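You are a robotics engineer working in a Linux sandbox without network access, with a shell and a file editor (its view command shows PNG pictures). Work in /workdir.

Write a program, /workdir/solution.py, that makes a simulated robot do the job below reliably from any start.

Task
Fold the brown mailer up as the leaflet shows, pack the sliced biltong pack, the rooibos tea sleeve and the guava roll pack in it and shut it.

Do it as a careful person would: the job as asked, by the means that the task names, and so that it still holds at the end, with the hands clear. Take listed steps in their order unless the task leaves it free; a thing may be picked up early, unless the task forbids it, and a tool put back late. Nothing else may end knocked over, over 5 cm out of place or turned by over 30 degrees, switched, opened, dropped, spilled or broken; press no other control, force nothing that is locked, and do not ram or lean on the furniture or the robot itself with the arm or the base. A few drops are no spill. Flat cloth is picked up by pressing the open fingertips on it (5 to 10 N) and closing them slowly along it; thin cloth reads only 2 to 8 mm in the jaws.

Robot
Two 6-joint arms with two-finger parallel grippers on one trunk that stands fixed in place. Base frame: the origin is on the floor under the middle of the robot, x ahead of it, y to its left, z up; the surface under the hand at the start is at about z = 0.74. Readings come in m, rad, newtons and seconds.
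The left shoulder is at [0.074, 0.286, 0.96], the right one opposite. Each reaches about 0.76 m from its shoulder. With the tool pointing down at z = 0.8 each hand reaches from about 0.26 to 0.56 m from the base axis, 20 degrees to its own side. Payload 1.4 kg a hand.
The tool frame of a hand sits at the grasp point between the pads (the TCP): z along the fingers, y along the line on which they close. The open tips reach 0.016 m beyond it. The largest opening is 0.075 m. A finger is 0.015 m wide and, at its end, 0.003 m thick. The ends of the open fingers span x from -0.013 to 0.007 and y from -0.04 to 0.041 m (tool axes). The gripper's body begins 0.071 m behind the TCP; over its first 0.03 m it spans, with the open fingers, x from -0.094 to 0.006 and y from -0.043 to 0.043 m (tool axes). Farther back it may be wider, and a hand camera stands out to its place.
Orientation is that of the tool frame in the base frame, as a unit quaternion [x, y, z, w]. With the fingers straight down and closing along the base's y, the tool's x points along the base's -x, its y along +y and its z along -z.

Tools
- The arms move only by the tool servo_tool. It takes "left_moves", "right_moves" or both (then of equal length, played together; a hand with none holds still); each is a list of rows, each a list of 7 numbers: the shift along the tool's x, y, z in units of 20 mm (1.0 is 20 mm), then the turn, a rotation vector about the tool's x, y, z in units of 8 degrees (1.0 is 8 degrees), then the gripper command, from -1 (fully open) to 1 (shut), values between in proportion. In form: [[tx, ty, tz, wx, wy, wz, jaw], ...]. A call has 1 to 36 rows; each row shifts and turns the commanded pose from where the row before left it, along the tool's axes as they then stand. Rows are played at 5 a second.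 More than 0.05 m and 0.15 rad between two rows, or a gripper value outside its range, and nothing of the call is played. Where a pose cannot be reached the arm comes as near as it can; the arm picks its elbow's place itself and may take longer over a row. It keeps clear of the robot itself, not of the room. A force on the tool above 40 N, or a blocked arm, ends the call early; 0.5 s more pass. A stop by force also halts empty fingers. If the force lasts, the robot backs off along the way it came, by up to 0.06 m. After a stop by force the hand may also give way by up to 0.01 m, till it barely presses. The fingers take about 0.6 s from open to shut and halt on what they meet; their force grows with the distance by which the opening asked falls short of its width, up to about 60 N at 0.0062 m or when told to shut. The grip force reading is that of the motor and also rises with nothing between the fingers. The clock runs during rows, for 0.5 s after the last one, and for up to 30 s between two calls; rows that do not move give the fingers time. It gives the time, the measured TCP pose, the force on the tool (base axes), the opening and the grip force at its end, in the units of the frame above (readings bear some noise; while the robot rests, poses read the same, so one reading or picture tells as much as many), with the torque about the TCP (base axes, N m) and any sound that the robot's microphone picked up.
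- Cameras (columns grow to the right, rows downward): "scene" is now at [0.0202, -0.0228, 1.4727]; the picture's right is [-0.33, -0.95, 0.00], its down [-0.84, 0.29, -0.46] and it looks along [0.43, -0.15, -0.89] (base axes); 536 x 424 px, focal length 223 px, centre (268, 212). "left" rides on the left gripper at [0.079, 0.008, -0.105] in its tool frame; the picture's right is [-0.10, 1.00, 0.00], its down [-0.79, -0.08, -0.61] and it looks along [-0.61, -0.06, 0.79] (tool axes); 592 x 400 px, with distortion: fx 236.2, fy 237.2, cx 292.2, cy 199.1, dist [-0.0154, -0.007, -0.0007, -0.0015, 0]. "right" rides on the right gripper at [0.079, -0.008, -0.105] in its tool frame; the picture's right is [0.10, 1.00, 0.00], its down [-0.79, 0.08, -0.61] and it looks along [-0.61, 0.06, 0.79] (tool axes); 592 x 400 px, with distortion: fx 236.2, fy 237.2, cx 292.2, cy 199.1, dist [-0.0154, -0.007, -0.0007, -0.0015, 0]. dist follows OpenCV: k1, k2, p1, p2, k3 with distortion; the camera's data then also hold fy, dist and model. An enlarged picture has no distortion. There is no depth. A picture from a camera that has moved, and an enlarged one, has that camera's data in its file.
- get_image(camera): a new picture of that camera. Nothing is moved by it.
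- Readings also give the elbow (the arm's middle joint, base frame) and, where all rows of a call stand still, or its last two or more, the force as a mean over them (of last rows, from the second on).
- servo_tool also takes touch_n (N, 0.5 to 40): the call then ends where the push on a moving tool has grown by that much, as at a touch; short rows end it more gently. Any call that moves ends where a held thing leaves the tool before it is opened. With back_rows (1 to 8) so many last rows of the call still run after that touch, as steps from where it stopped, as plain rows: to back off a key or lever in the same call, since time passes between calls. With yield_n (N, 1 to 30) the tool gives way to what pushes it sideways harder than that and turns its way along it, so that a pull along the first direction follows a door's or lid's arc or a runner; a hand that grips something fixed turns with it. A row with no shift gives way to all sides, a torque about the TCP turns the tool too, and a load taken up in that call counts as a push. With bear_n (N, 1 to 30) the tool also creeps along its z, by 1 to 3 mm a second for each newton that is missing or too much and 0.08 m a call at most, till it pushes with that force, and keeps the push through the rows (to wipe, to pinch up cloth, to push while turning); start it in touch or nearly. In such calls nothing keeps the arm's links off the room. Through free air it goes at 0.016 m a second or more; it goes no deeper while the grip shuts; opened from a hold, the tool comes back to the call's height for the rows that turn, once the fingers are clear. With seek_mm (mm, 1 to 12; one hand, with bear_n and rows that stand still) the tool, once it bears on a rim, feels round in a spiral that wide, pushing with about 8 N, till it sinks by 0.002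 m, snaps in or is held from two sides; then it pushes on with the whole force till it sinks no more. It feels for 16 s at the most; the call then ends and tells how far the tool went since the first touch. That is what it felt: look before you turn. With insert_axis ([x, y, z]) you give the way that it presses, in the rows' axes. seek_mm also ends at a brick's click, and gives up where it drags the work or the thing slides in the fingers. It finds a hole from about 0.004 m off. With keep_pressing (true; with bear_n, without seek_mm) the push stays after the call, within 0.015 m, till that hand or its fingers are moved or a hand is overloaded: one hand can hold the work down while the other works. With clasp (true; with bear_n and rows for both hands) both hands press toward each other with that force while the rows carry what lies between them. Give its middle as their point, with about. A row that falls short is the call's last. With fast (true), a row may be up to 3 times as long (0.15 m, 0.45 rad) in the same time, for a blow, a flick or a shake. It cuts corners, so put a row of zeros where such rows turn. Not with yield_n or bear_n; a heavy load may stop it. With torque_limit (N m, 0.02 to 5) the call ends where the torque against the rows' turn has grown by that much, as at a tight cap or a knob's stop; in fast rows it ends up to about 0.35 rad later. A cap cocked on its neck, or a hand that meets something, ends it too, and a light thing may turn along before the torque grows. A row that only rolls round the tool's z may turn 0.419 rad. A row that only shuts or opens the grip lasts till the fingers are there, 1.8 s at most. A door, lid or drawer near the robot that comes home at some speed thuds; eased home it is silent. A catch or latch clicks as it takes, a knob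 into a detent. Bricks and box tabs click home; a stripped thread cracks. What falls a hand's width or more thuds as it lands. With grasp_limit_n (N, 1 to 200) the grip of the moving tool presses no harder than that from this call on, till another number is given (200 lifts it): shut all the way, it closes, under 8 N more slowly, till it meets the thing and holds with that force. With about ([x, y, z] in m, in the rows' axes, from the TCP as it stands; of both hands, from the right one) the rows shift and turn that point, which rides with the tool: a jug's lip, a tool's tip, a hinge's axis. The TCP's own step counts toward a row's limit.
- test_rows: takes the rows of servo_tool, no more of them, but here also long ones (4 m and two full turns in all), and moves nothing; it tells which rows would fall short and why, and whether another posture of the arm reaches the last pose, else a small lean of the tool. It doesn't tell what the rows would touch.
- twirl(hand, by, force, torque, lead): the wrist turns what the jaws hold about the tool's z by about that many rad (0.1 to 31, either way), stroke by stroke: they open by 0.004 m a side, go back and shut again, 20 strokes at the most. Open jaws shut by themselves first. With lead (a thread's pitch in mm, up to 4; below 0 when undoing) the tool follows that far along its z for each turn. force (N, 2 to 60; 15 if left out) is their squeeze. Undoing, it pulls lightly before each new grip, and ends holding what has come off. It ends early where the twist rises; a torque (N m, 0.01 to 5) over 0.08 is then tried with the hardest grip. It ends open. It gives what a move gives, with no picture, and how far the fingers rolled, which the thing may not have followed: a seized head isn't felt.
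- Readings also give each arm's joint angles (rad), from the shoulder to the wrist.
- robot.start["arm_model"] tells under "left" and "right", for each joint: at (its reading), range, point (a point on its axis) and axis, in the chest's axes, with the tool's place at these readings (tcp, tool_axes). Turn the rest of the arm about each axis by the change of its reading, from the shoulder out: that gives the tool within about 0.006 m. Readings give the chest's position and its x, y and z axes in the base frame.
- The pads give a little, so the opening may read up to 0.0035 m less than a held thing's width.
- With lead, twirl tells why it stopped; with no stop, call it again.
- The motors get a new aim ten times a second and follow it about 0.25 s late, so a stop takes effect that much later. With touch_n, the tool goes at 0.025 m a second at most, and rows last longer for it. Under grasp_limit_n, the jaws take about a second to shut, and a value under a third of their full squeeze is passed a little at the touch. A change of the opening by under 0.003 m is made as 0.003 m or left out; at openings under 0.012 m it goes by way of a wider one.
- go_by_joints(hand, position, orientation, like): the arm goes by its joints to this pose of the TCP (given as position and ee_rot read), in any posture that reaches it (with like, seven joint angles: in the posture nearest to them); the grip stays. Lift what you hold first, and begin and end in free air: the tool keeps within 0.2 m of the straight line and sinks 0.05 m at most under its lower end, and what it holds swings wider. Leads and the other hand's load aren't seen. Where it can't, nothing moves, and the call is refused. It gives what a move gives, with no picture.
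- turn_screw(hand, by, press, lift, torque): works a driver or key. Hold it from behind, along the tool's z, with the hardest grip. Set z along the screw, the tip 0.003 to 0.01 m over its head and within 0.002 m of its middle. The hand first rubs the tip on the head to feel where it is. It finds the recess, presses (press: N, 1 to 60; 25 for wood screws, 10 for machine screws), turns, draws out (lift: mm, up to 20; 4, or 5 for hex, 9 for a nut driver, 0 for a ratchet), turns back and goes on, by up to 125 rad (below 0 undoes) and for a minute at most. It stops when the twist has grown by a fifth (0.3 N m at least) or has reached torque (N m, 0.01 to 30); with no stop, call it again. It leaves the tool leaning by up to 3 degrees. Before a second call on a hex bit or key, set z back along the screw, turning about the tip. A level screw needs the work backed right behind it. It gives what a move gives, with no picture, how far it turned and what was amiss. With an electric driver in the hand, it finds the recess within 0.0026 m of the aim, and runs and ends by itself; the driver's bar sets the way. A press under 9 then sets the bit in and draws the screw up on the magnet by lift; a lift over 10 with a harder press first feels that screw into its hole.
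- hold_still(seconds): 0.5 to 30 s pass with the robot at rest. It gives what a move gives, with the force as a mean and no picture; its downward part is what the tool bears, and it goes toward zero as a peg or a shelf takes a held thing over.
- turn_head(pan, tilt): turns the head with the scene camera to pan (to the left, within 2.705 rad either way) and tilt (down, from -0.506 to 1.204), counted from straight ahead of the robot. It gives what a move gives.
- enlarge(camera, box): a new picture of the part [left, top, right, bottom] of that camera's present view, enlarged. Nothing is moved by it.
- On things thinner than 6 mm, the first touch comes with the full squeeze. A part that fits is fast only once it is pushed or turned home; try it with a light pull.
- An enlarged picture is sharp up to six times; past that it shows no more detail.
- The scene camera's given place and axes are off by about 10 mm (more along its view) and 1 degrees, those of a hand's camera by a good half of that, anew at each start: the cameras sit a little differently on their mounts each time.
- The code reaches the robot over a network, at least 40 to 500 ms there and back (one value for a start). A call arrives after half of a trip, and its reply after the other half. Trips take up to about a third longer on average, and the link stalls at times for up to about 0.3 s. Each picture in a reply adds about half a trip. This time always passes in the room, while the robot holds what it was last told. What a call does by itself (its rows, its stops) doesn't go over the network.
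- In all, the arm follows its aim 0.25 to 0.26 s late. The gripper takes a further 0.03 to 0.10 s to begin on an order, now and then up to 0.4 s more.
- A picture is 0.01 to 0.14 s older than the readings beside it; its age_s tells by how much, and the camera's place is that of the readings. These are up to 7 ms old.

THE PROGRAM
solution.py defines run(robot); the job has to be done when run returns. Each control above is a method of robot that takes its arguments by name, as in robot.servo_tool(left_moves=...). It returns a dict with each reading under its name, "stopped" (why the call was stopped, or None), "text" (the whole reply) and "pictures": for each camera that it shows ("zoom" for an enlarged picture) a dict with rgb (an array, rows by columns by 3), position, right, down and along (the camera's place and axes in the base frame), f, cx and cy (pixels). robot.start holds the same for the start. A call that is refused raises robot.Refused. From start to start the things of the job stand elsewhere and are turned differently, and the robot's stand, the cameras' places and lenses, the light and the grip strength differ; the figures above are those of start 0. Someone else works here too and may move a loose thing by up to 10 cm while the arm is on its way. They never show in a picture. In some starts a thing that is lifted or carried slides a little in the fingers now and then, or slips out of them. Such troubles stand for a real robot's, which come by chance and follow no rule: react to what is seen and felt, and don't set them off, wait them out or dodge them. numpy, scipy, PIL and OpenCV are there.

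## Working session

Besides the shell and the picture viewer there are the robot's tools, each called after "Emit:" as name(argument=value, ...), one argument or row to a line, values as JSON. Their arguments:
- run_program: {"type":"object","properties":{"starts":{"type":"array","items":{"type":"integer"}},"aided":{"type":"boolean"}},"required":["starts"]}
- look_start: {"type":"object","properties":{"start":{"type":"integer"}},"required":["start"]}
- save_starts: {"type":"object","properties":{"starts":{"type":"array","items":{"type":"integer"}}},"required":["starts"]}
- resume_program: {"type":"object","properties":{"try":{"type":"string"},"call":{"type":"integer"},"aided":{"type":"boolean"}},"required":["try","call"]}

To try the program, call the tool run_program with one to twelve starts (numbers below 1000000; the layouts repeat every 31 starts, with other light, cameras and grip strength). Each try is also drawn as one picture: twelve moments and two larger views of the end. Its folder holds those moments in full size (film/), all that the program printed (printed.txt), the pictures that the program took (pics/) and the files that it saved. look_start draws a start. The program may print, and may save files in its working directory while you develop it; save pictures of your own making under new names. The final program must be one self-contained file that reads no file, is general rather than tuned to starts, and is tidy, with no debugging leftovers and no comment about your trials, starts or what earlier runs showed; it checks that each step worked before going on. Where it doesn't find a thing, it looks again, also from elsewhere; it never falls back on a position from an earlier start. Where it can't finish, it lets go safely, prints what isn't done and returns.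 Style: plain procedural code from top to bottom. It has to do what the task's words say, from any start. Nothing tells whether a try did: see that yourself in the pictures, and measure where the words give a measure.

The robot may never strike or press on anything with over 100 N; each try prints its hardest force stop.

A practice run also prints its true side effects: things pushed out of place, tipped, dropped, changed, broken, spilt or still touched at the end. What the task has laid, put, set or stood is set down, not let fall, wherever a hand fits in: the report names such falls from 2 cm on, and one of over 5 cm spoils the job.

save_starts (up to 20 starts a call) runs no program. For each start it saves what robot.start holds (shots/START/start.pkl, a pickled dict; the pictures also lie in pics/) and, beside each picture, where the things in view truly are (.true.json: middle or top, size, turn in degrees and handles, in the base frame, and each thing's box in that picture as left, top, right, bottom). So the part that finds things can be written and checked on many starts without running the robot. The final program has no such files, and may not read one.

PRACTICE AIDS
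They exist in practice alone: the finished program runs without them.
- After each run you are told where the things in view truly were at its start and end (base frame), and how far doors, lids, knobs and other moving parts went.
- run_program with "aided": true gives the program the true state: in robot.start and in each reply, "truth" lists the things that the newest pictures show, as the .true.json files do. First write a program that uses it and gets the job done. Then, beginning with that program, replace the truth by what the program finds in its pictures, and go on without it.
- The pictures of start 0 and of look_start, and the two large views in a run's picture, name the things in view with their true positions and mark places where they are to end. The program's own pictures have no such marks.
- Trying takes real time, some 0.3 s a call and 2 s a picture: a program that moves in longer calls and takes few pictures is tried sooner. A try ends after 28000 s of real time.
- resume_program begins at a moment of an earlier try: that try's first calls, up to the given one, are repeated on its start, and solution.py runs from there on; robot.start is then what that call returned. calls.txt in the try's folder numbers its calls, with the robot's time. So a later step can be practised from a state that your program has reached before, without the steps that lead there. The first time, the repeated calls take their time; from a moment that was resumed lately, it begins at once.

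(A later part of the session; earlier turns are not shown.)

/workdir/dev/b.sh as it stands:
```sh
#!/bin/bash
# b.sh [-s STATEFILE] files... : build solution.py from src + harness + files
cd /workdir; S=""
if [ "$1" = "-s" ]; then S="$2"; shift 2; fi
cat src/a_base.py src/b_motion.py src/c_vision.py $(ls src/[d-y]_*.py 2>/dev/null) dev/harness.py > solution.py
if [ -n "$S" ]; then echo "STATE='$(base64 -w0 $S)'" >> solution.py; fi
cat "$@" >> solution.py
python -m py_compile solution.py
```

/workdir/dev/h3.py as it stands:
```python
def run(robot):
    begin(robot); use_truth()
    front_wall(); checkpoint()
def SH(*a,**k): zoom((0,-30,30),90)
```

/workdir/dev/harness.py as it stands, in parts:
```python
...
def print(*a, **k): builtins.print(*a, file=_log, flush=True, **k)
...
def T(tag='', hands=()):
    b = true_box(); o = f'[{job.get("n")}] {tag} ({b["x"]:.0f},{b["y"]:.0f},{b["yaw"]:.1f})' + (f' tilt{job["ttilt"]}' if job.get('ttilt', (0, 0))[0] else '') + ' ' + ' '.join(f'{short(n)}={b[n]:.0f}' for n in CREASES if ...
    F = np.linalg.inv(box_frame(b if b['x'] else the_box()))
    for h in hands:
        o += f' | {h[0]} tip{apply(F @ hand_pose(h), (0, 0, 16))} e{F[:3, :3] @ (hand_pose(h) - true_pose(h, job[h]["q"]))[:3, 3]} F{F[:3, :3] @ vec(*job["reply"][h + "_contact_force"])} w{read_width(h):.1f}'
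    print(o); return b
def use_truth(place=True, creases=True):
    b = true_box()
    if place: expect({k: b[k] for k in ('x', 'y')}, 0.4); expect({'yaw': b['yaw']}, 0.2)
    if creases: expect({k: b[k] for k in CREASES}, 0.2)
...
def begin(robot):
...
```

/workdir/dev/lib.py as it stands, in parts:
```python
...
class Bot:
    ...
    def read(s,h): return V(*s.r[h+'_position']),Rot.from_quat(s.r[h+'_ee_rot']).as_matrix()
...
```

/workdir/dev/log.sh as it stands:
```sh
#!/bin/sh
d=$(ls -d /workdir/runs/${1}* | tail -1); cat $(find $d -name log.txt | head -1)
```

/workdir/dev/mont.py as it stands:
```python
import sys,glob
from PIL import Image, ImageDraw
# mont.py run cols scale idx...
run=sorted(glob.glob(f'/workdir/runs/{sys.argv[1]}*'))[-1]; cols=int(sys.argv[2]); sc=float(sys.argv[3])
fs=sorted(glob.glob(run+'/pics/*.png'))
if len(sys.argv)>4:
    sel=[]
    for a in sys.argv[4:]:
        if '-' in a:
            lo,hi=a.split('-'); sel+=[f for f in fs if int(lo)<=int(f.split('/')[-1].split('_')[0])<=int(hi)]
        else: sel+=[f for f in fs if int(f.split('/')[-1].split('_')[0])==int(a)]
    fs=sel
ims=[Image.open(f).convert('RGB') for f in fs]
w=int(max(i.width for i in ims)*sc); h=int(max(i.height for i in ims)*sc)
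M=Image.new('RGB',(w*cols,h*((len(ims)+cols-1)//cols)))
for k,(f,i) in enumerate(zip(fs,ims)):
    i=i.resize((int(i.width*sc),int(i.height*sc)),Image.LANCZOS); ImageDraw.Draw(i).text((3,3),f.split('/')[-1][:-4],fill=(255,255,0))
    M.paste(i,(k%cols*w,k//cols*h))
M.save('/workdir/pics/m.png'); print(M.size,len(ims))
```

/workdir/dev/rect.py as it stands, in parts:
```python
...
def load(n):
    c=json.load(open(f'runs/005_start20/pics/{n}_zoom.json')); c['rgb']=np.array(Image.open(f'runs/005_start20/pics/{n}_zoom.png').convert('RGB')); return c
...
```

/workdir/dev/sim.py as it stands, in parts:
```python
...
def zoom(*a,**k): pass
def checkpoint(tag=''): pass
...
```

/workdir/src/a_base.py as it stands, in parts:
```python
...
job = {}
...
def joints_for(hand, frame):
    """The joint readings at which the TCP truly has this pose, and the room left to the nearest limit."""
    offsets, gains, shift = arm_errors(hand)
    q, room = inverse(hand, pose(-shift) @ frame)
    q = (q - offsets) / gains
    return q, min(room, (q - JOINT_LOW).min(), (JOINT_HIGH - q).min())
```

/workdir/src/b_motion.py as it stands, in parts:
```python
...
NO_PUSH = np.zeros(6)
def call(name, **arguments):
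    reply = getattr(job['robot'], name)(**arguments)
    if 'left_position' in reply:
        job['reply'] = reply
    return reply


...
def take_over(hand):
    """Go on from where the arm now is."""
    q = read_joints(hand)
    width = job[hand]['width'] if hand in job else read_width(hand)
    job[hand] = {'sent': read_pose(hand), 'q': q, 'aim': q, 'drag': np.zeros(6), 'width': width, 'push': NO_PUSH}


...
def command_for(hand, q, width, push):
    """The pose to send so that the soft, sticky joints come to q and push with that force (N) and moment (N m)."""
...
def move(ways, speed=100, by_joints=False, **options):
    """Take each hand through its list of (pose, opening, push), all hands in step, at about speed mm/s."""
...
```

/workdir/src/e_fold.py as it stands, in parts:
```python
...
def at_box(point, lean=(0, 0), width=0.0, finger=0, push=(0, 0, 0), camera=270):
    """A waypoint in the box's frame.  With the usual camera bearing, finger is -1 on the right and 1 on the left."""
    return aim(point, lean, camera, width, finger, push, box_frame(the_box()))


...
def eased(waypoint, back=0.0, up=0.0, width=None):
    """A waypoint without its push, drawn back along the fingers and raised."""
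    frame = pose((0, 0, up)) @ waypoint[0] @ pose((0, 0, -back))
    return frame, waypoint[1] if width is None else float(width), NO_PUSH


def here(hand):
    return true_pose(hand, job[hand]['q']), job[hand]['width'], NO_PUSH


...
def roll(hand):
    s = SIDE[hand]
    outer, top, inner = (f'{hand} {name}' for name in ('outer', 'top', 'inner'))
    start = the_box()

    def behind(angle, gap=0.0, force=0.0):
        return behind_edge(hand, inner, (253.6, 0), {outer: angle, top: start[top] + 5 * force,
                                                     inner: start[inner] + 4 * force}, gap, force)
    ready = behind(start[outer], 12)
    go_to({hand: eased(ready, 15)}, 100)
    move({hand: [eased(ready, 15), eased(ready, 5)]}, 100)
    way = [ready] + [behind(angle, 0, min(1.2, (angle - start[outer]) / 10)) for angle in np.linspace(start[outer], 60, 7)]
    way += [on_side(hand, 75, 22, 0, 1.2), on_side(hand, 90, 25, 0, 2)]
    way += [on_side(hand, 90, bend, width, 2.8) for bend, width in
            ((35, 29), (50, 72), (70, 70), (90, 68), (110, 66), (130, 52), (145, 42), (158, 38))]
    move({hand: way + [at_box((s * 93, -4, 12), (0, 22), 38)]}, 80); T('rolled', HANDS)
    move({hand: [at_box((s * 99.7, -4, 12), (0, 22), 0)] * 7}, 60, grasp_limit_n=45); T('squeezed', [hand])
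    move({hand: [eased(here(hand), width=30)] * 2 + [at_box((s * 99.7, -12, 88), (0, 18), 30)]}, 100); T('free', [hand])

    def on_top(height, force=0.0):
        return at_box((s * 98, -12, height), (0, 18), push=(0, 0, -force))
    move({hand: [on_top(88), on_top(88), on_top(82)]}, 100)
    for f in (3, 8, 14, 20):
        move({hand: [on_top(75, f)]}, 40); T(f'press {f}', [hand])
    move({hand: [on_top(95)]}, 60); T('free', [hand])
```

```bash
cd /workdir && python - <<'E'
p='src/e_fold.py'; s=open(p).read()
a=s.index("    move({hand: [eased(here(hand), width=30)] * 2 + [at_box((s * 99.7, -12, 88)")
s=s[:a]+'''    checkpoint()
'''
open(p,'w').write(s)
E
cat > dev/h5.py <<'E'
def run(robot):
    begin(robot); use_truth(); roll('right'); hand='right'; s=1
    move({hand: [at_box((s * 99.7, -4, 15), (0, 22), 0)] * 4}, 60, grasp_limit_n=12); T('light', [hand]); print(job['reply']['right_gripper_force'])
    for f in (8,15,22,28):
        move({hand: [at_box((s * 99.7, -4, 15), (0, 22), 0, push=(0,0,-f))]}, 60); T(f'down {f}', [hand])
    move({hand: [at_box((s * 99.7, -4, 15), (0, 22), 0)]}, 60)
    move({hand: [eased(here(hand), width=30)] * 3}, 100); T('free', [hand])
E
dev/b.sh -s runs/039_start29/state093.pkl dev/h5.py
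```

```text
(no output)
```

Emit:
resume_program(
  try="039_start29",
  call=93,
  aided=true,
)

```text
start 29: the program ran to its end; ended at 266 s after 11 calls; force stops 0; side effects: home parcel left back ear is still touched; home parcel lid is still touched; picture: runs/045_start29/film.png
truly, at the start (base frame, m): brown mailer middle [0.405, -0.014, 0.741], turned -89.0 degrees; sliced biltong pack middle [0.619, 0.365, 0.748], turned -82.0 degrees; brown mailer inside top [0.409, -0.014, 0.743], turned -89.0 degrees; rooibos tea sleeve middle [0.627, -0.298, 0.749], turned 152.0 degrees; guava roll pack middle [0.371, -0.407, 0.748], turned -63.0 degrees; brown mailer left front ear middle [0.306, 0.111, 0.741], turned to -0.0 degrees (shut 90.0, open 0.0); brown mailer left outer wall middle [0.402, 0.126, 0.741], turned to 0.0 degrees (shut 90.0, open 0.0); brown mailer left wall top middle [0.401, 0.165, 0.741], turned to 0.0 degrees (shut 90.0, open 0.0); brown mailer right front ear middle [0.312, -0.144, 0.741], turned to -0.0 degrees (shut 90.0, open 0.0); brown mailer front wall middle [0.308, -0.017, 0.741], turned to 0.0 degrees (shut 90.0, open 0.0); brown mailer left inner wall middle [0.4, 0.205, 0.741], turned to 0.0 degrees (shut 90.0, open 0.0); brown mailer right outer wall middle [0.409, -0.154, 0.741], turned to -0.0 degrees (shut 90.0, open 0.0); brown mailer right wall top middle [0.41, -0.194, 0.741], turned to 0.0 degrees (shut 90.0, open 0.0); brown mailer left back ear middle [0.499, 0.116, 0.741], turned to 0.0 degrees (shut 90.0, open 0.0); brown mailer right inner wall middle [0.411, -0.233, 0.741], turned to 0.0 degrees (shut 90.0, open 0.0); brown mailer back wall middle [0.504, -0.012, 0.741], turned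 to -0.0 degrees (shut 90.0, open 0.0)
truly, at the end (base frame, m): brown mailer middle [0.35, -0.006, 0.741], turned -90.0 degrees; sliced biltong pack middle [0.619, 0.365, 0.748], turned -82.0 degrees; brown mailer inside top [0.354, -0.006, 0.743], turned -90.0 degrees; rooibos tea sleeve middle [0.627, -0.298, 0.749], turned 152.0 degrees; guava roll pack middle [0.371, -0.407, 0.748], turned -63.0 degrees; brown mailer right outer wall middle [0.349, -0.109, 0.778], turned to 89.7 degrees (shut 90.0, open 0.0); brown mailer right inner wall middle [0.349, -0.102, 0.78], turned to 99.8 degrees (shut 90.0, open 0.0); brown mailer left back ear middle [0.384, 0.094, 0.777], turned to 90.7 degrees (shut 90.0, open 0.0); brown mailer right front ear middle [0.314, -0.105, 0.778], turned to 89.5 degrees (shut 90.0, open 0.0); brown mailer right back ear middle [0.384, -0.106, 0.777], turned to 89.6 degrees (shut 90.0, open 0.0); brown mailer right wall top middle [0.349, -0.106, 0.815], turned to 79.5 degrees (shut 90.0, open 0.0); brown mailer left front ear middle [0.315, 0.095, 0.778], turned to 88.1 degrees (shut 90.0, open 0.0); brown mailer left outer wall middle [0.35, 0.134, 0.742], turned to 0.3 degrees (shut 90.0, open 0.0); brown mailer left wall top middle [0.351, 0.174, 0.743], turned to 13.4 degrees (shut 90.0, open 0.0); brown mailer left lid wing middle [0.419, 0.114, 0.874], turned to -0.4 degrees (shut 90.0, open 0.0); brown mailer back wall middle [0.412, -0.006, 0.778], turned to 89.5 degrees (shut 90.0, open 0.0)
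truly, parts that move: brown mailer left front ear turns from 90 (shut) to 0 (open) degrees: -0 at the start, -0 to 88.2 on the way, 88.1 at the end; brown mailer left outer wall turns from 90 (shut) to 0 (open) degrees: 0 at the start, 0 to 0.4 on the way, 0.3 at the end; brown mailer left wall top turns from 90 (shut) to 0 (open) degrees: 0 at the start, 0 to 13.5 on the way, 13.4 at the end; brown mailer right front ear turns from 90 (shut) to 0 (open) degrees: -0 at the start, -0 to 89.6 on the way, 89.5 at the end; brown mailer front wall turns from 90 (shut) to 0 (open) degrees: 0 at the start, 0 to 88.5 on the way, 88.5 at the end; brown mailer left inner wall turns from 90 (shut) to 0 (open) degrees: 0 at the start, 0 to 2.3 on the way, 2.3 at the end; brown mailer right outer wall turns from 90 (shut) to 0 (open) degrees: -0 at the start, -0 to 89.8 on the way, 89.7 at the end; brown mailer right wall top turns from 90 (shut) to 0 (open) degrees: 0 at the start, 0 to 98.1 on the way, 79.5 at the end
```

```bash
cd /workdir && dev/log.sh 045 | sed 's/Lt=14 Li=2 Lfe=88 Lbe=9.//'
```

```text
[96] rolled (350,-6,-89.7) front=88 back=89 lid=-6  Ro=89 Rt=98 Ri=55 Rfe=90 Rbe=90 | l tip[-99.4  33.8  34.4] e[ 1.3 -5.5  4.6] F[-0.7 -2.2 12.4] w2.1 | r tip[86.3  0.5 17.5] e[-6.2  4.2  5.4] F[0.  1.3 1.8] w38.5
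[97] squeezed (350,-5,-90.3) front=88 back=89 lid=-6 Lt=13 Li=2 Lfe=88 Lbe=91 Ro=90 Rt=78 Ri=102 Rfe=90 Rbe=90 | r tip[100.3  -0.   17.1] e[-0.3  2.7  5. ] F[-0.5 -0.   0.9] w8.6
== checkpoint 97  t=257
[98] light (350,-5,-90.3) front=88 back=89 lid=-6 Lt=13 Li=2 Lfe=88 Lbe=91 Ro=90 Rt=78 Ri=102 Rfe=90 Rbe=90 | r tip[100.2   0.1  17.1] e[-0.4  2.8  2. ] F[-0.7 -0.2 -1.5] w8.6
41.9
[99] down 8 (350,-5,-90.3) front=88 back=89 lid=-6 Lt=13 Li=2 Lfe=88 Lbe=91 Ro=90 Rt=79 Ri=102 Rfe=90 Rbe=90 | r tip[101.4  -0.4  17.1] e[0.7 2.3 2. ] F[ 2.1 -0.3 11.8] w8.6
[100] down 15 (350,-5,-90.3) front=88 back=89 lid=-6 Lt=13 Li=2 Lfe=88 Lbe=91 Ro=90 Rt=79 Ri=102 Rfe=90 Rbe=90 | r tip[102.4  -0.   17.4] e[1.7 2.8 2.3] F[ 1.3 -2.2 19. ] w8.6
[101] down 22 (350,-5,-90.3) front=88 back=89 lid=-6 Lt=13 Li=2 Lfe=88 Lbe=91 Ro=90 Rt=79 Ri=101 Rfe=90 Rbe=90 | r tip[105.   -1.   15.1] e[4.2 1.9 0. ] F[ 0.8 -3.4 27.2] w8.6
[102] down 28 (350,-5,-90.3) front=88 back=90 lid=-6 Lt=13 Li=2 Lfe=88 Lbe=91 Ro=90 Rt=79 Ri=101 Rfe=90 Rbe=90 | r tip[106.3  -4.1  13.3] e[ 5.4 -1.1 -1.7] F[ 2.5 -3.3 31. ] w8.6
[104] free (350,-6,-90.3) front=88 back=90 lid=-6 Lt=13 Li=2 Lfe=88 Lbe=91 Ro=90 Rt=80 Ri=100 Rfe=90 Rbe=90 | r tip[99.   0.3 16.7] e[-0.6  3.   1.6] F[ 0.4 -0.7  0.1] w29.6
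```

```bash
cd /workdir && python - <<'E'
import json,glob
t=json.load(open(glob.glob('shots/29/pics/*scene.true.json')[0]))
for x in t['things']:
    if any(k in x['name'] for k in ('right inner','right wall top','right outer','right front ear','inside')) or x['name']=='brown mailer': print(x)
E
cat runs/045_start29/calls.txt | tail -12; cat runs/045_start29/printed.txt | head; ls pics | head -80
```

```text
{'name': 'brown mailer', 'centre': [0.405, -0.014, 0.741], 'size': [0.206, 0.123, 0.003], 'yaw': -89.0, 'tilt': 0, 'foot_top_z': [0.74, 0.743], 'box': [221, 216, 289, 260]}
{'name': 'brown mailer inside', 'top': [0.409, -0.014, 0.743], 'size': [0.162, 0.096], 'yaw': -89.0}
{'name': 'brown mailer right front ear', 'centre': [0.312, -0.144, 0.741], 'handles': [[0.316, -0.166, 0.741]], 'moves': 'turns', 'axis': [-1.0, -0.02, 0.0], 'pivot': [0.309, -0.117, 0.741], 'now': -0.0, 'shut_open': [90.0, 0.0], 'box': [288, 247, 310, 271]}
{'name': 'brown mailer right outer wall', 'centre': [0.409, -0.154, 0.741], 'moves': 'turns', 'axis': [-1.0, -0.02, 0.0], 'pivot': [0.408, -0.118, 0.741], 'now': -0.0, 'shut_open': [90.0, 0.0], 'box': [281, 212, 312, 249]}
{'name': 'brown mailer right wall top', 'centre': [0.41, -0.194, 0.741], 'moves': 'turns', 'axis': [-1.0, -0.02, 0.0], 'pivot': [0.41, -0.191, 0.741], 'now': 0.0, 'shut_open': [90.0, 0.0], 'box': [303, 215, 314, 244]}
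{'name': 'brown mailer right inner wall', 'centre': [0.411, -0.233, 0.741], 'handles': [[0.412, -0.262, 0.741]], 'moves': 'turns', 'axis': [-1.0, -0.02, 0.0], 'pivot': [0.41, -0.197, 0.741], 'now': 0.0, 'shut_open': [90.0, 0.0], 'box': [305, 215, 335, 244]}
93 242.8 s servo_tool
94 244.7 s servo_tool
95 246.6 s servo_tool
96 254.5 s servo_tool
97 256.6 s servo_tool
98 258.1 s servo_tool
99 259.2 s servo_tool
100 260.3 s servo_tool
101 261.4 s servo_tool
102 262.5 s servo_tool
103 264.2 s servo_tool
104 265.7 s servo_tool
leaf.png
m.png
m0.png
m1.png
rect.png
```

```bash
cd /workdir && cat > dev/h5.py <<'E'
def run(robot):
    begin(robot); use_truth(); hand='right'; s=1
    for p in ((99.7, -4, 15),): 
        command_for(hand,*joints_for(hand,at_box(p,(0,22),30)[0])[:1],30,NO_PUSH)
    take_over(hand); job[hand]['width']=30
    move({hand: [at_box((s * 99.7, -12, 100), (0, 18), 30)]}, 100); T('up',[hand])
    move({hand: [at_box((s * 10, -10, 30), (0, 22), 70)]}, 100) if 0 else None
    move({hand: [at_box((s * 30, -5, 100), (0, 20), 75),at_box((s * 30, 10, 30), (0, 22), 75)]}, 100); T('in',[hand])
    call('get_image',camera='right')
    call('enlarge',camera='right',box=[60,60,260,200])
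    move({hand: [at_box((s * 30, -5, 110), (0, 20), 75),at_box((s * 200, -20, 130), (0, 20), 75)]}, 100); T('away',[hand])
    zoom((95,10,10),22); zoom((-240,0,10),30)
E
dev/b.sh -s runs/045_start29/state097.pkl dev/h5.py
```

```text
(no output)
```

Emit:
resume_program(
  try="045_start29",
  call=104,
  aided=true,
)

```text
start 29: the program ran to its end; ended at 273 s after 7 calls; force stops 0; side effects: home parcel left back ear is still touched; home parcel left dust is still touched; picture: runs/046_start29/film.png
truly, at the start (base frame, m): brown mailer middle [0.405, -0.014, 0.741], turned -89.0 degrees; sliced biltong pack middle [0.619, 0.365, 0.748], turned -82.0 degrees; brown mailer inside top [0.409, -0.014, 0.743], turned -89.0 degrees; rooibos tea sleeve middle [0.627, -0.298, 0.749], turned 152.0 degrees; guava roll pack middle [0.371, -0.407, 0.748], turned -63.0 degrees; brown mailer left front ear middle [0.306, 0.111, 0.741], turned to -0.0 degrees (shut 90.0, open 0.0); brown mailer left outer wall middle [0.402, 0.126, 0.741], turned to 0.0 degrees (shut 90.0, open 0.0); brown mailer left wall top middle [0.401, 0.165, 0.741], turned to 0.0 degrees (shut 90.0, open 0.0); brown mailer right front ear middle [0.312, -0.144, 0.741], turned to -0.0 degrees (shut 90.0, open 0.0); brown mailer front wall middle [0.308, -0.017, 0.741], turned to 0.0 degrees (shut 90.0, open 0.0); brown mailer left inner wall middle [0.4, 0.205, 0.741], turned to 0.0 degrees (shut 90.0, open 0.0); brown mailer right outer wall middle [0.409, -0.154, 0.741], turned to -0.0 degrees (shut 90.0, open 0.0); brown mailer right wall top middle [0.41, -0.194, 0.741], turned to 0.0 degrees (shut 90.0, open 0.0); brown mailer left back ear middle [0.499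, 0.116, 0.741], turned to 0.0 degrees (shut 90.0, open 0.0); brown mailer right inner wall middle [0.411, -0.233, 0.741], turned to 0.0 degrees (shut 90.0, open 0.0); brown mailer back wall middle [0.504, -0.012, 0.741], turned to -0.0 degrees (shut 90.0, open 0.0)
truly, at the end (base frame, m): brown mailer middle [0.358, -0.01, 0.741], turned -86.0 degrees; sliced biltong pack middle [0.619, 0.365, 0.748], turned -82.0 degrees; brown mailer inside top [0.362, -0.009, 0.743], turned -86.0 degrees; rooibos tea sleeve middle [0.627, -0.298, 0.749], turned 152.0 degrees; guava roll pack middle [0.371, -0.407, 0.748], turned -63.0 degrees; brown mailer left back ear middle [0.385, 0.094, 0.777], turned to 86.3 degrees (shut 90.0, open 0.0); brown mailer left front ear middle [0.316, 0.088, 0.778], turned to 88.1 degrees (shut 90.0, open 0.0); brown mailer left outer wall middle [0.348, 0.13, 0.742], turned to 0.3 degrees (shut 90.0, open 0.0); brown mailer lid middle [0.426, -0.005, 0.874], turned to -5.3 degrees (shut 90.0, open 0.0); brown mailer left wall top middle [0.345, 0.17, 0.743], turned to 13.4 degrees (shut 90.0, open 0.0); brown mailer right wall top middle [0.366, -0.109, 0.815], turned to 79.7 degrees (shut 90.0, open 0.0); brown mailer left lid wing middle [0.419, 0.115, 0.874], turned to -3.0 degrees (shut 90.0, open 0.0); brown mailer front wall middle [0.296, -0.014, 0.778], turned to 87.7 degrees (shut 90.0, open 0.0); brown mailer back wall middle [0.42, -0.005, 0.778], turned to 89.7 degrees (shut 90.0, open 0.0); brown mailer right inner wall middle [0.366, -0.106, 0.78], turned to 99.6 degrees (shut 90.0, open 0.0); brown mailer right front ear middle [0.331, -0.112, 0.778], turned to 89.5 degrees (shut 90.0, open 0.0)
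truly, parts that move: brown mailer left front ear turns from 90 (shut) to 0 (open) degrees: -0 at the start, -0 to 88.2 on the way, 88.1 at the end; brown mailer left outer wall turns from 90 (shut) to 0 (open) degrees: 0 at the start, 0 to 0.4 on the way, 0.3 at the end; brown mailer left wall top turns from 90 (shut) to 0 (open) degrees: 0 at the start, 0 to 13.5 on the way, 13.4 at the end; brown mailer right front ear turns from 90 (shut) to 0 (open) degrees: -0 at the start, -0 to 89.6 on the way, 89.5 at the end; brown mailer front wall turns from 90 (shut) to 0 (open) degrees: 0 at the start, 0 to 88.5 on the way, 87.7 at the end; brown mailer left inner wall turns from 90 (shut) to 0 (open) degrees: 0 at the start, 0 to 2.3 on the way, 2.3 at the end; brown mailer right outer wall turns from 90 (shut) to 0 (open) degrees: -0 at the start, -0 to 89.8 on the way, 89.7 at the end; brown mailer right wall top turns from 90 (shut) to 0 (open) degrees: 0 at the start, 0 to 98.1 on the way, 79.7 at the end
```

```bash
cd /workdir && dev/log.sh 046 | sed 's/Lt=14 Li=2 Lfe=88 Lbe=9.//'; python dev/mont.py 046 2 1.2
```

```text
[98] up (350,-6,-90.0) front=88 back=89 lid=-6 Lt=13 Li=2 Lfe=88 Lbe=91 Ro=90 Rt=80 Ri=100 Rfe=90 Rbe=90 | r tip[ 96.3  -8.7 103.8] e[-2.3  3.7  3.7] F[-0.9  0.6 -1.5] w29.6
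  ![99] None ['the right forearm leant on something, up to 10 N']
[99] in (358,-9,-86.0) front=88 back=90 lid=-10 Lt=13 Li=2 Lfe=88 Lbe=86 Ro=90 Rt=80 Ri=100 Rfe=90 Rbe=90 | r tip[18.7 17.4 55.3] e[-6.8 16.5 24.9] F[ 2.  -3.9  2.9] w74.9
  ![102] None ['right hand out of reach, approached as far as the arm can: row 5 (row 5: the arm would meet the other arm; short by 0.003 m and 0.0 rad)', 'the right forearm leant on something, up to 8 N']
[102] away (358,-10,-85.9) front=88 back=90 lid=-5 Lt=13 Li=2 Lfe=88 Lbe=86 Lw=-3 Ro=90 Rt=80 Ri=100 Rfe=90 Rbe=90 | r tip[ 23.4 -13.  110.4] e[0. 0. 0.] F[ 1.1 -0.8 -1.6] w74.9
(1420, 1016) 4
```

View /workdir/pics/m.png

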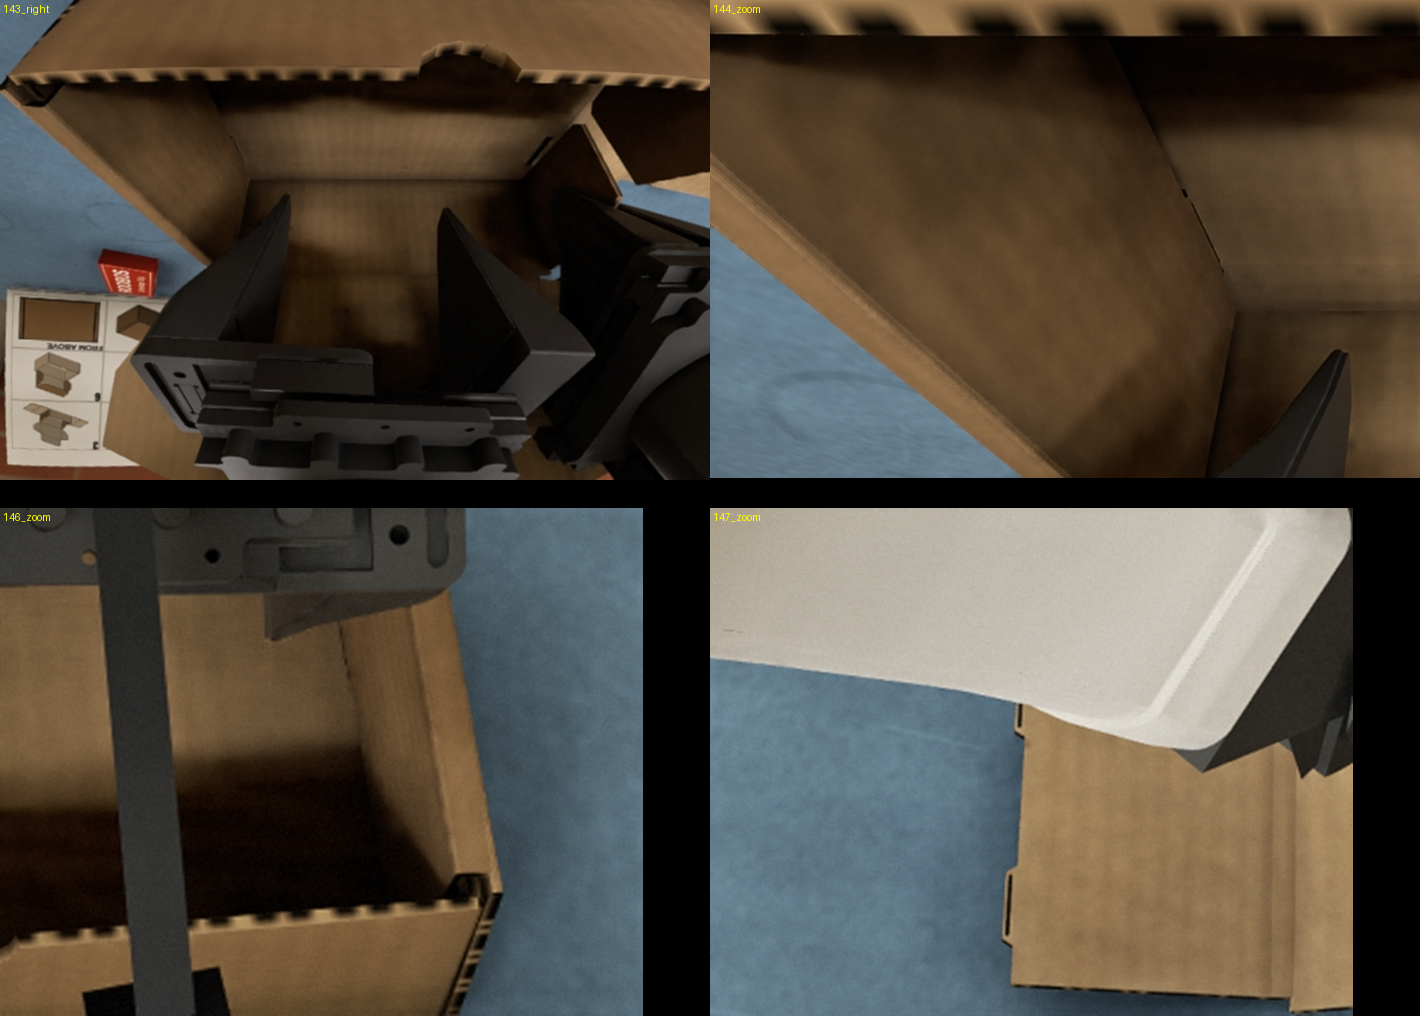

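```bash
cd /workdir && ls && ls src dev && wc -l src/* dev/* && cat src/a_base.py
```

```text
__pycache__
dev
pics
runs
shots
solution.py
src
start0
dev:
L.py
b.sh
build.sh
cal.pkl
cal1.py
cal2.py
cal3.py
col.py
coll.py
dry.py
e1.py
e10.py
e11.py
e12.py
e2.py
e3.py
e4.py
e5.py
e6.py
e7.py
e8.py
e9.py
e_fold_bars.py
e_fold_v2.py
env.py
env2.py
f1.py
f2.py
g1.py
g2.py
g3.py
g4.py
g5.py
h1.py
h2.py
h3.py
h4.py
h5.py
harness.py
kin0.py
lib.py
log.sh
mont.py
rect.py
sim.py
vis.py

src:
a_base.py
b_motion.py
c_vision.py
d_setup.py
e_fold.py
      235 src/a_base.py
      120 src/b_motion.py
      228 src/c_vision.py
       33 src/d_setup.py
      286 src/e_fold.py
        5 dev/L.py
        8 dev/b.sh
        2 dev/build.sh
  1954676 dev/cal.pkl
       17 dev/cal1.py
       30 dev/cal2.py
       19 dev/cal3.py
       20 dev/col.py
       10 dev/coll.py
       52 dev/dry.py
       21 dev/e1.py
       20 dev/e10.py
       24 dev/e11.py
       18 dev/e12.py
       22 dev/e2.py
       19 dev/e3.py
       25 dev/e4.py
       37 dev/e5.py
       19 dev/e6.py
       31 dev/e7.py
       21 dev/e8.py
       19 dev/e9.py
      203 dev/e_fold_bars.py
      273 dev/e_fold_v2.py
       21 dev/env.py
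        9 dev/env2.py
       45 dev/f1.py
       43 dev/f2.py
        6 dev/g1.py
        1 dev/g2.py
       27 dev/g3.py
       33 dev/g4.py
       31 dev/g5.py
       24 dev/h1.py
       14 dev/h2.py
        4 dev/h3.py
        6 dev/h4.py
       12 dev/h5.py
       76 dev/harness.py
       16 dev/kin0.py
      105 dev/lib.py
        2 dev/log.sh
       19 dev/mont.py
       20 dev/rect.py
      177 dev/sim.py
      144 dev/vis.py
  1957328 total
"""Fold the brown mailer, pack three things into it and shut it.

Lengths are in mm and angles in degrees.  The room's frame is the robot's base
frame with z = 0 on the table.  The box's frame lies under the middle of its
floor: X to its right, Y toward its lid, Z up.
"""
import cv2
import numpy as np
from scipy.spatial import cKDTree
from scipy.spatial.transform import Rotation

HANDS = ('left', 'right')
SIDE = {'left': -1, 'right': 1}
OTHER = {'left': 'right', 'right': 'left'}
TABLE_HEIGHT = 740.0
job = {}


class GiveUp(Exception):
    """A step could not be done."""


# ---------------------------------------------------------------- geometry

def vec(*values):
    return np.array(values, float)


def unit(v):
    return np.asarray(v, float) / np.linalg.norm(v)


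def sin(angle):
    return np.sin(np.radians(angle))


def cos(angle):
    return np.cos(np.radians(angle))


def wrap(angle, period=360.0):
    return (angle + period / 2) % period - period / 2


def turn(x, y, z):
    """Rotation matrix of a rotation vector."""
    return cv2.Rodrigues(np.radians(vec(x, y, z)))[0]


def turn_of(matrix):
    """Rotation vector of a rotation matrix."""
    return Rotation.from_matrix(matrix).as_rotvec(degrees=True)


def pose(point=(0, 0, 0), axes=np.eye(3)):
    result = np.eye(4)
    result[:3, :3], result[:3, 3] = axes, point
    return result


def apply(frame, points):
    return np.asarray(points, float) @ frame[:3, :3].T + frame[:3, 3]


def nudged(frame, change):
    """A frame shifted and turned about its own origin, both in the room's axes."""
    return pose(frame[:3, 3] + change[:3], turn(*change[3:]) @ frame[:3, :3])


def change_of(old, new):
    return np.r_[new[:3, 3] - old[:3, 3], turn_of(new[:3, :3] @ old[:3, :3].T)]


def room_point(point):
    """A point of the base frame, in metres, as a point of the room's frame."""
    return vec(*point) * 1000 - vec(0, 0, TABLE_HEIGHT)


# ---------------------------------------------------------------- the arms

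FLIP = np.diag([-1.0, 1.0, -1.0])
WRIST_TO_TCP = vec(44, 0, 166.3)
UPPER_ARM, FOREARM, FOREARM_BEND, WRIST = 264.0, 252.24, 13.761, 74.0
JOINT_LOW = vec(-147, -87, 32, -87.9, -87.9, -117.9)
JOINT_HIGH = vec(147, 117, 175, 87.9, 87.9, 117.9)


def shoulder(hand):
    return vec(60, -300 * SIDE[hand], 220)


def forward(hand, q):
    """Pose of the TCP at these joint angles."""
    forearm = q[1] + q[2] - 90
    wrist = forearm + q[3]
    out = 20 + UPPER_ARM * sin(q[1]) + FOREARM * cos(forearm - FOREARM_BEND) + WRIST * cos(wrist)
    up = UPPER_ARM * cos(q[1]) - FOREARM * sin(forearm - FOREARM_BEND) - WRIST * sin(wrist)
    swing = turn(0, 0, q[0])
    axes = swing @ turn(0, wrist - 90, 0) @ turn(q[4], 0, 0) @ turn(0, 0, q[5]) @ FLIP
    return pose(shoulder(hand) + swing @ vec(out, 0, up) + axes @ WRIST_TO_TCP, axes)


def inverse(hand, frame):
    """Joint angles for a pose of the TCP, and the room left to the nearest limit."""
    centre = apply(frame, -WRIST_TO_TCP) - shoulder(hand)
    swing = np.degrees(np.arctan2(centre[1], centre[0]))
    m = turn(0, 0, -swing) @ frame[:3, :3] @ FLIP
    wrist = np.degrees(np.arctan2(m[0, 2], m[2, 2])) + 90
    out = np.hypot(*centre[:2]) - 20 - WRIST * cos(wrist)
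    up = centre[2] + WRIST * sin(wrist)
    slack = UPPER_ARM + FOREARM - 4 - np.hypot(out, up)
    span = np.clip(np.hypot(out, up), 30, UPPER_ARM + FOREARM - 4)
    upper = np.degrees(np.arctan2(out, up) - np.arccos(
        (span ** 2 + UPPER_ARM ** 2 - FOREARM ** 2) / (2 * span * UPPER_ARM)))
    bend = np.degrees(np.arccos((span ** 2 - UPPER_ARM ** 2 - FOREARM ** 2) / (2 * UPPER_ARM * FOREARM)))
    forearm = upper + bend - 90 + FOREARM_BEND
    q = vec(swing, upper, forearm - upper + 90, wrap(wrist - forearm),
            np.degrees(np.arcsin(np.clip(-m[1, 2], -1, 1))), np.degrees(np.arctan2(m[1, 0], m[1, 1])))
    return q, min((q - JOINT_LOW).min(), (JOINT_HIGH - q).min(), slack / 2)


def jacobian(hand, q):
    """Shift (mm) and turn (degrees) of the TCP for one degree of each joint."""
    here = forward(hand, q)
    return np.array([change_of(here, forward(hand, q + 0.01 * e)) * 100 for e in np.eye(6)]).T


# ---------------------------------------------------------------- the blank

THICK = 2.8


def mirrored(half):
    return half + [(-x, y) for x, y in half[::-1]]


def blank_panels():
    """Each panel's parent, a point of its crease, the crease's axis and its outline on the flat blank."""
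    panels = {
        'floor': (None, None, None, mirrored([(103.2, -61.5), (103.2, 61.5)])),
        'front': ('floor', (0, -61.5), (-1, 0), mirrored(
            [(0, -122.5), (5, -123.5), (9.5, -128), (11, -133), (100.4, -133), (100.4, -61.5)])),
        'back': ('floor', (0, 61.5), (1, 0), mirrored([(100.4, 61.5), (100.4, 134.4)])),
        'lid': ('back', (0, 134.4), (1, 0), mirrored([(92, 134.4), (92, 253.7)])),
        'flap': ('lid', (0, 253.7), (1, 0), mirrored(
            [(87, 253.7), (87, 300), (85.5, 308), (81, 314.5), (74.5, 319), (67, 320.4)]))}
    ear = [(100, 65), (154, 65), (157, 68), (157, 116.5), (132.5, 129.5), (100, 132)]
    for hand, s in SIDE.items():
        for name, parent, crease, outline in (
                ('outer', 'floor', 103.2, [(103.2, -62.7), (176.3, -62.7), (176.3, 62.7), (103.2, 62.7)]),
                ('top', hand + ' outer', 176.3, [(176.3, -58.5), (183.2, -58.5), (183.2, 58.5), (176.3, 58.5)]),
                ('inner', hand + ' top', 183.2, [(183.2, -58.5), (253.6, -55.5), (253.6, 55.5), (183.2, 58.5)]),
                ('front ear', 'front', 100, [(x, -y) for x, y in ear]),
                ('back ear', 'back', 100, ear),
                ('wing', 'lid', 92, [(92, 137.5), (103, 139.5), (117, 145.5), (131, 155.5), (144, 169.5),
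                                     (155.6, 187.5), (155.6, 224), (92, 246)])):
            panels[f'{hand} {name}'] = (parent, (s * crease, 0), (0, -s), [(s * x, y) for x, y in outline])
    return panels


PANELS = blank_panels()
CREASES = list(PANELS)[1:]
BOX_KEYS = ['x', 'y', 'yaw'] + CREASES
SLOTS = [[(s * 94.3, t * 19.5), (s * 99, t * 19.5), (s * 99, t * 45), (s * 94.3, t * 45)]
         for s in (-1, 1) for t in (-1, 1)]


def box_frame(box):
    return pose((box['x'], box['y'], 0), turn(0, 0, box['yaw']))


def panel_frames(box):
    """For each panel, the frame that carries points of the flat blank's middle plane into the room."""
    frames = {'floor': box_frame(box) @ pose((0, 0, THICK / 2))}
    for name in CREASES:
        parent, point, axis, _ = PANELS[name]
        point, axes = vec(*point, 0), turn(*vec(*axis, 0) * box[name])
        frames[name] = frames[parent] @ pose(point - axes @ point, axes)
    return frames


# ---------------------------------------------------------------- what is believed
# One Kalman filter holds the arms' and cameras' errors, the box's place and its creases' angles.
# An arm has six joint offsets, a shift, its camera's shift and turn, and a gain for sag.

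PART = {'left': slice(0, 16), 'right': slice(16, 32), 'scene': slice(32, 38), 'box': slice(38, 57)}
MIDDLE_POSTURE = vec(0, 35, 105, 30, 0, 0)


def first_belief():
    arm = [2.5] * 6 + [12] * 3 + [5] * 3 + [0.6] * 3 + [0.4]
    job['mean'] = np.zeros(57)
    job['mean'][[15, 31]] = -0.6
    job['spread'] = np.diag(vec(*arm, *arm, 8, 8, 12, 1, 1, 1, 300, 300, 180, *[0.05] * 16) ** 2)


def the_box():
    return dict(zip(BOX_KEYS, job['mean'][PART['box']]))


def expect(changes, doubt):
    """Set what is believed of the box after it was handled, and how doubtful that is."""
    for key, value in changes.items():
        i = PART['box'].start + BOX_KEYS.index(key)
        job['mean'][i] = value
        job['spread'][i, :] = job['spread'][:, i] = 0
        job['spread'][i, i] = doubt ** 2


def may_have_slid(shift, angle):
    i = PART['box'].start
    job['spread'][i:i + 3, i:i + 3] += np.diag(vec(shift, shift, angle) ** 2)


def arm_errors(hand, mean=None):
    """An arm's joint offsets, joint gains and shift."""
    errors = (job['mean'] if mean is None else mean)[PART[hand]]
    middle = MIDDLE_POSTURE + vec(40 * SIDE[hand], 0, 0, 0, 0, 0)
    gains = vec(1, 1, 1, 1, 1, 0) * np.radians(errors[15])
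    shift = errors[6:9] + (forward(hand, middle) - forward(hand, middle + errors[:6]))[:3, 3]
    return errors[:6] - gains * middle, 1 + gains, shift


def true_pose(hand, q, mean=None):
    """Where the TCP truly is when the joints read q."""
    offsets, gains, shift = arm_errors(hand, mean)
    return pose(shift) @ forward(hand, q * gains + offsets)


def joints_for(hand, frame):
    """The joint readings at which the TCP truly has this pose, and the room left to the nearest limit."""
    offsets, gains, shift = arm_errors(hand)
    q, room = inverse(hand, pose(-shift) @ frame)
    q = (q - offsets) / gains
    return q, min(room, (q - JOINT_LOW).min(), (JOINT_HIGH - q).min())
```

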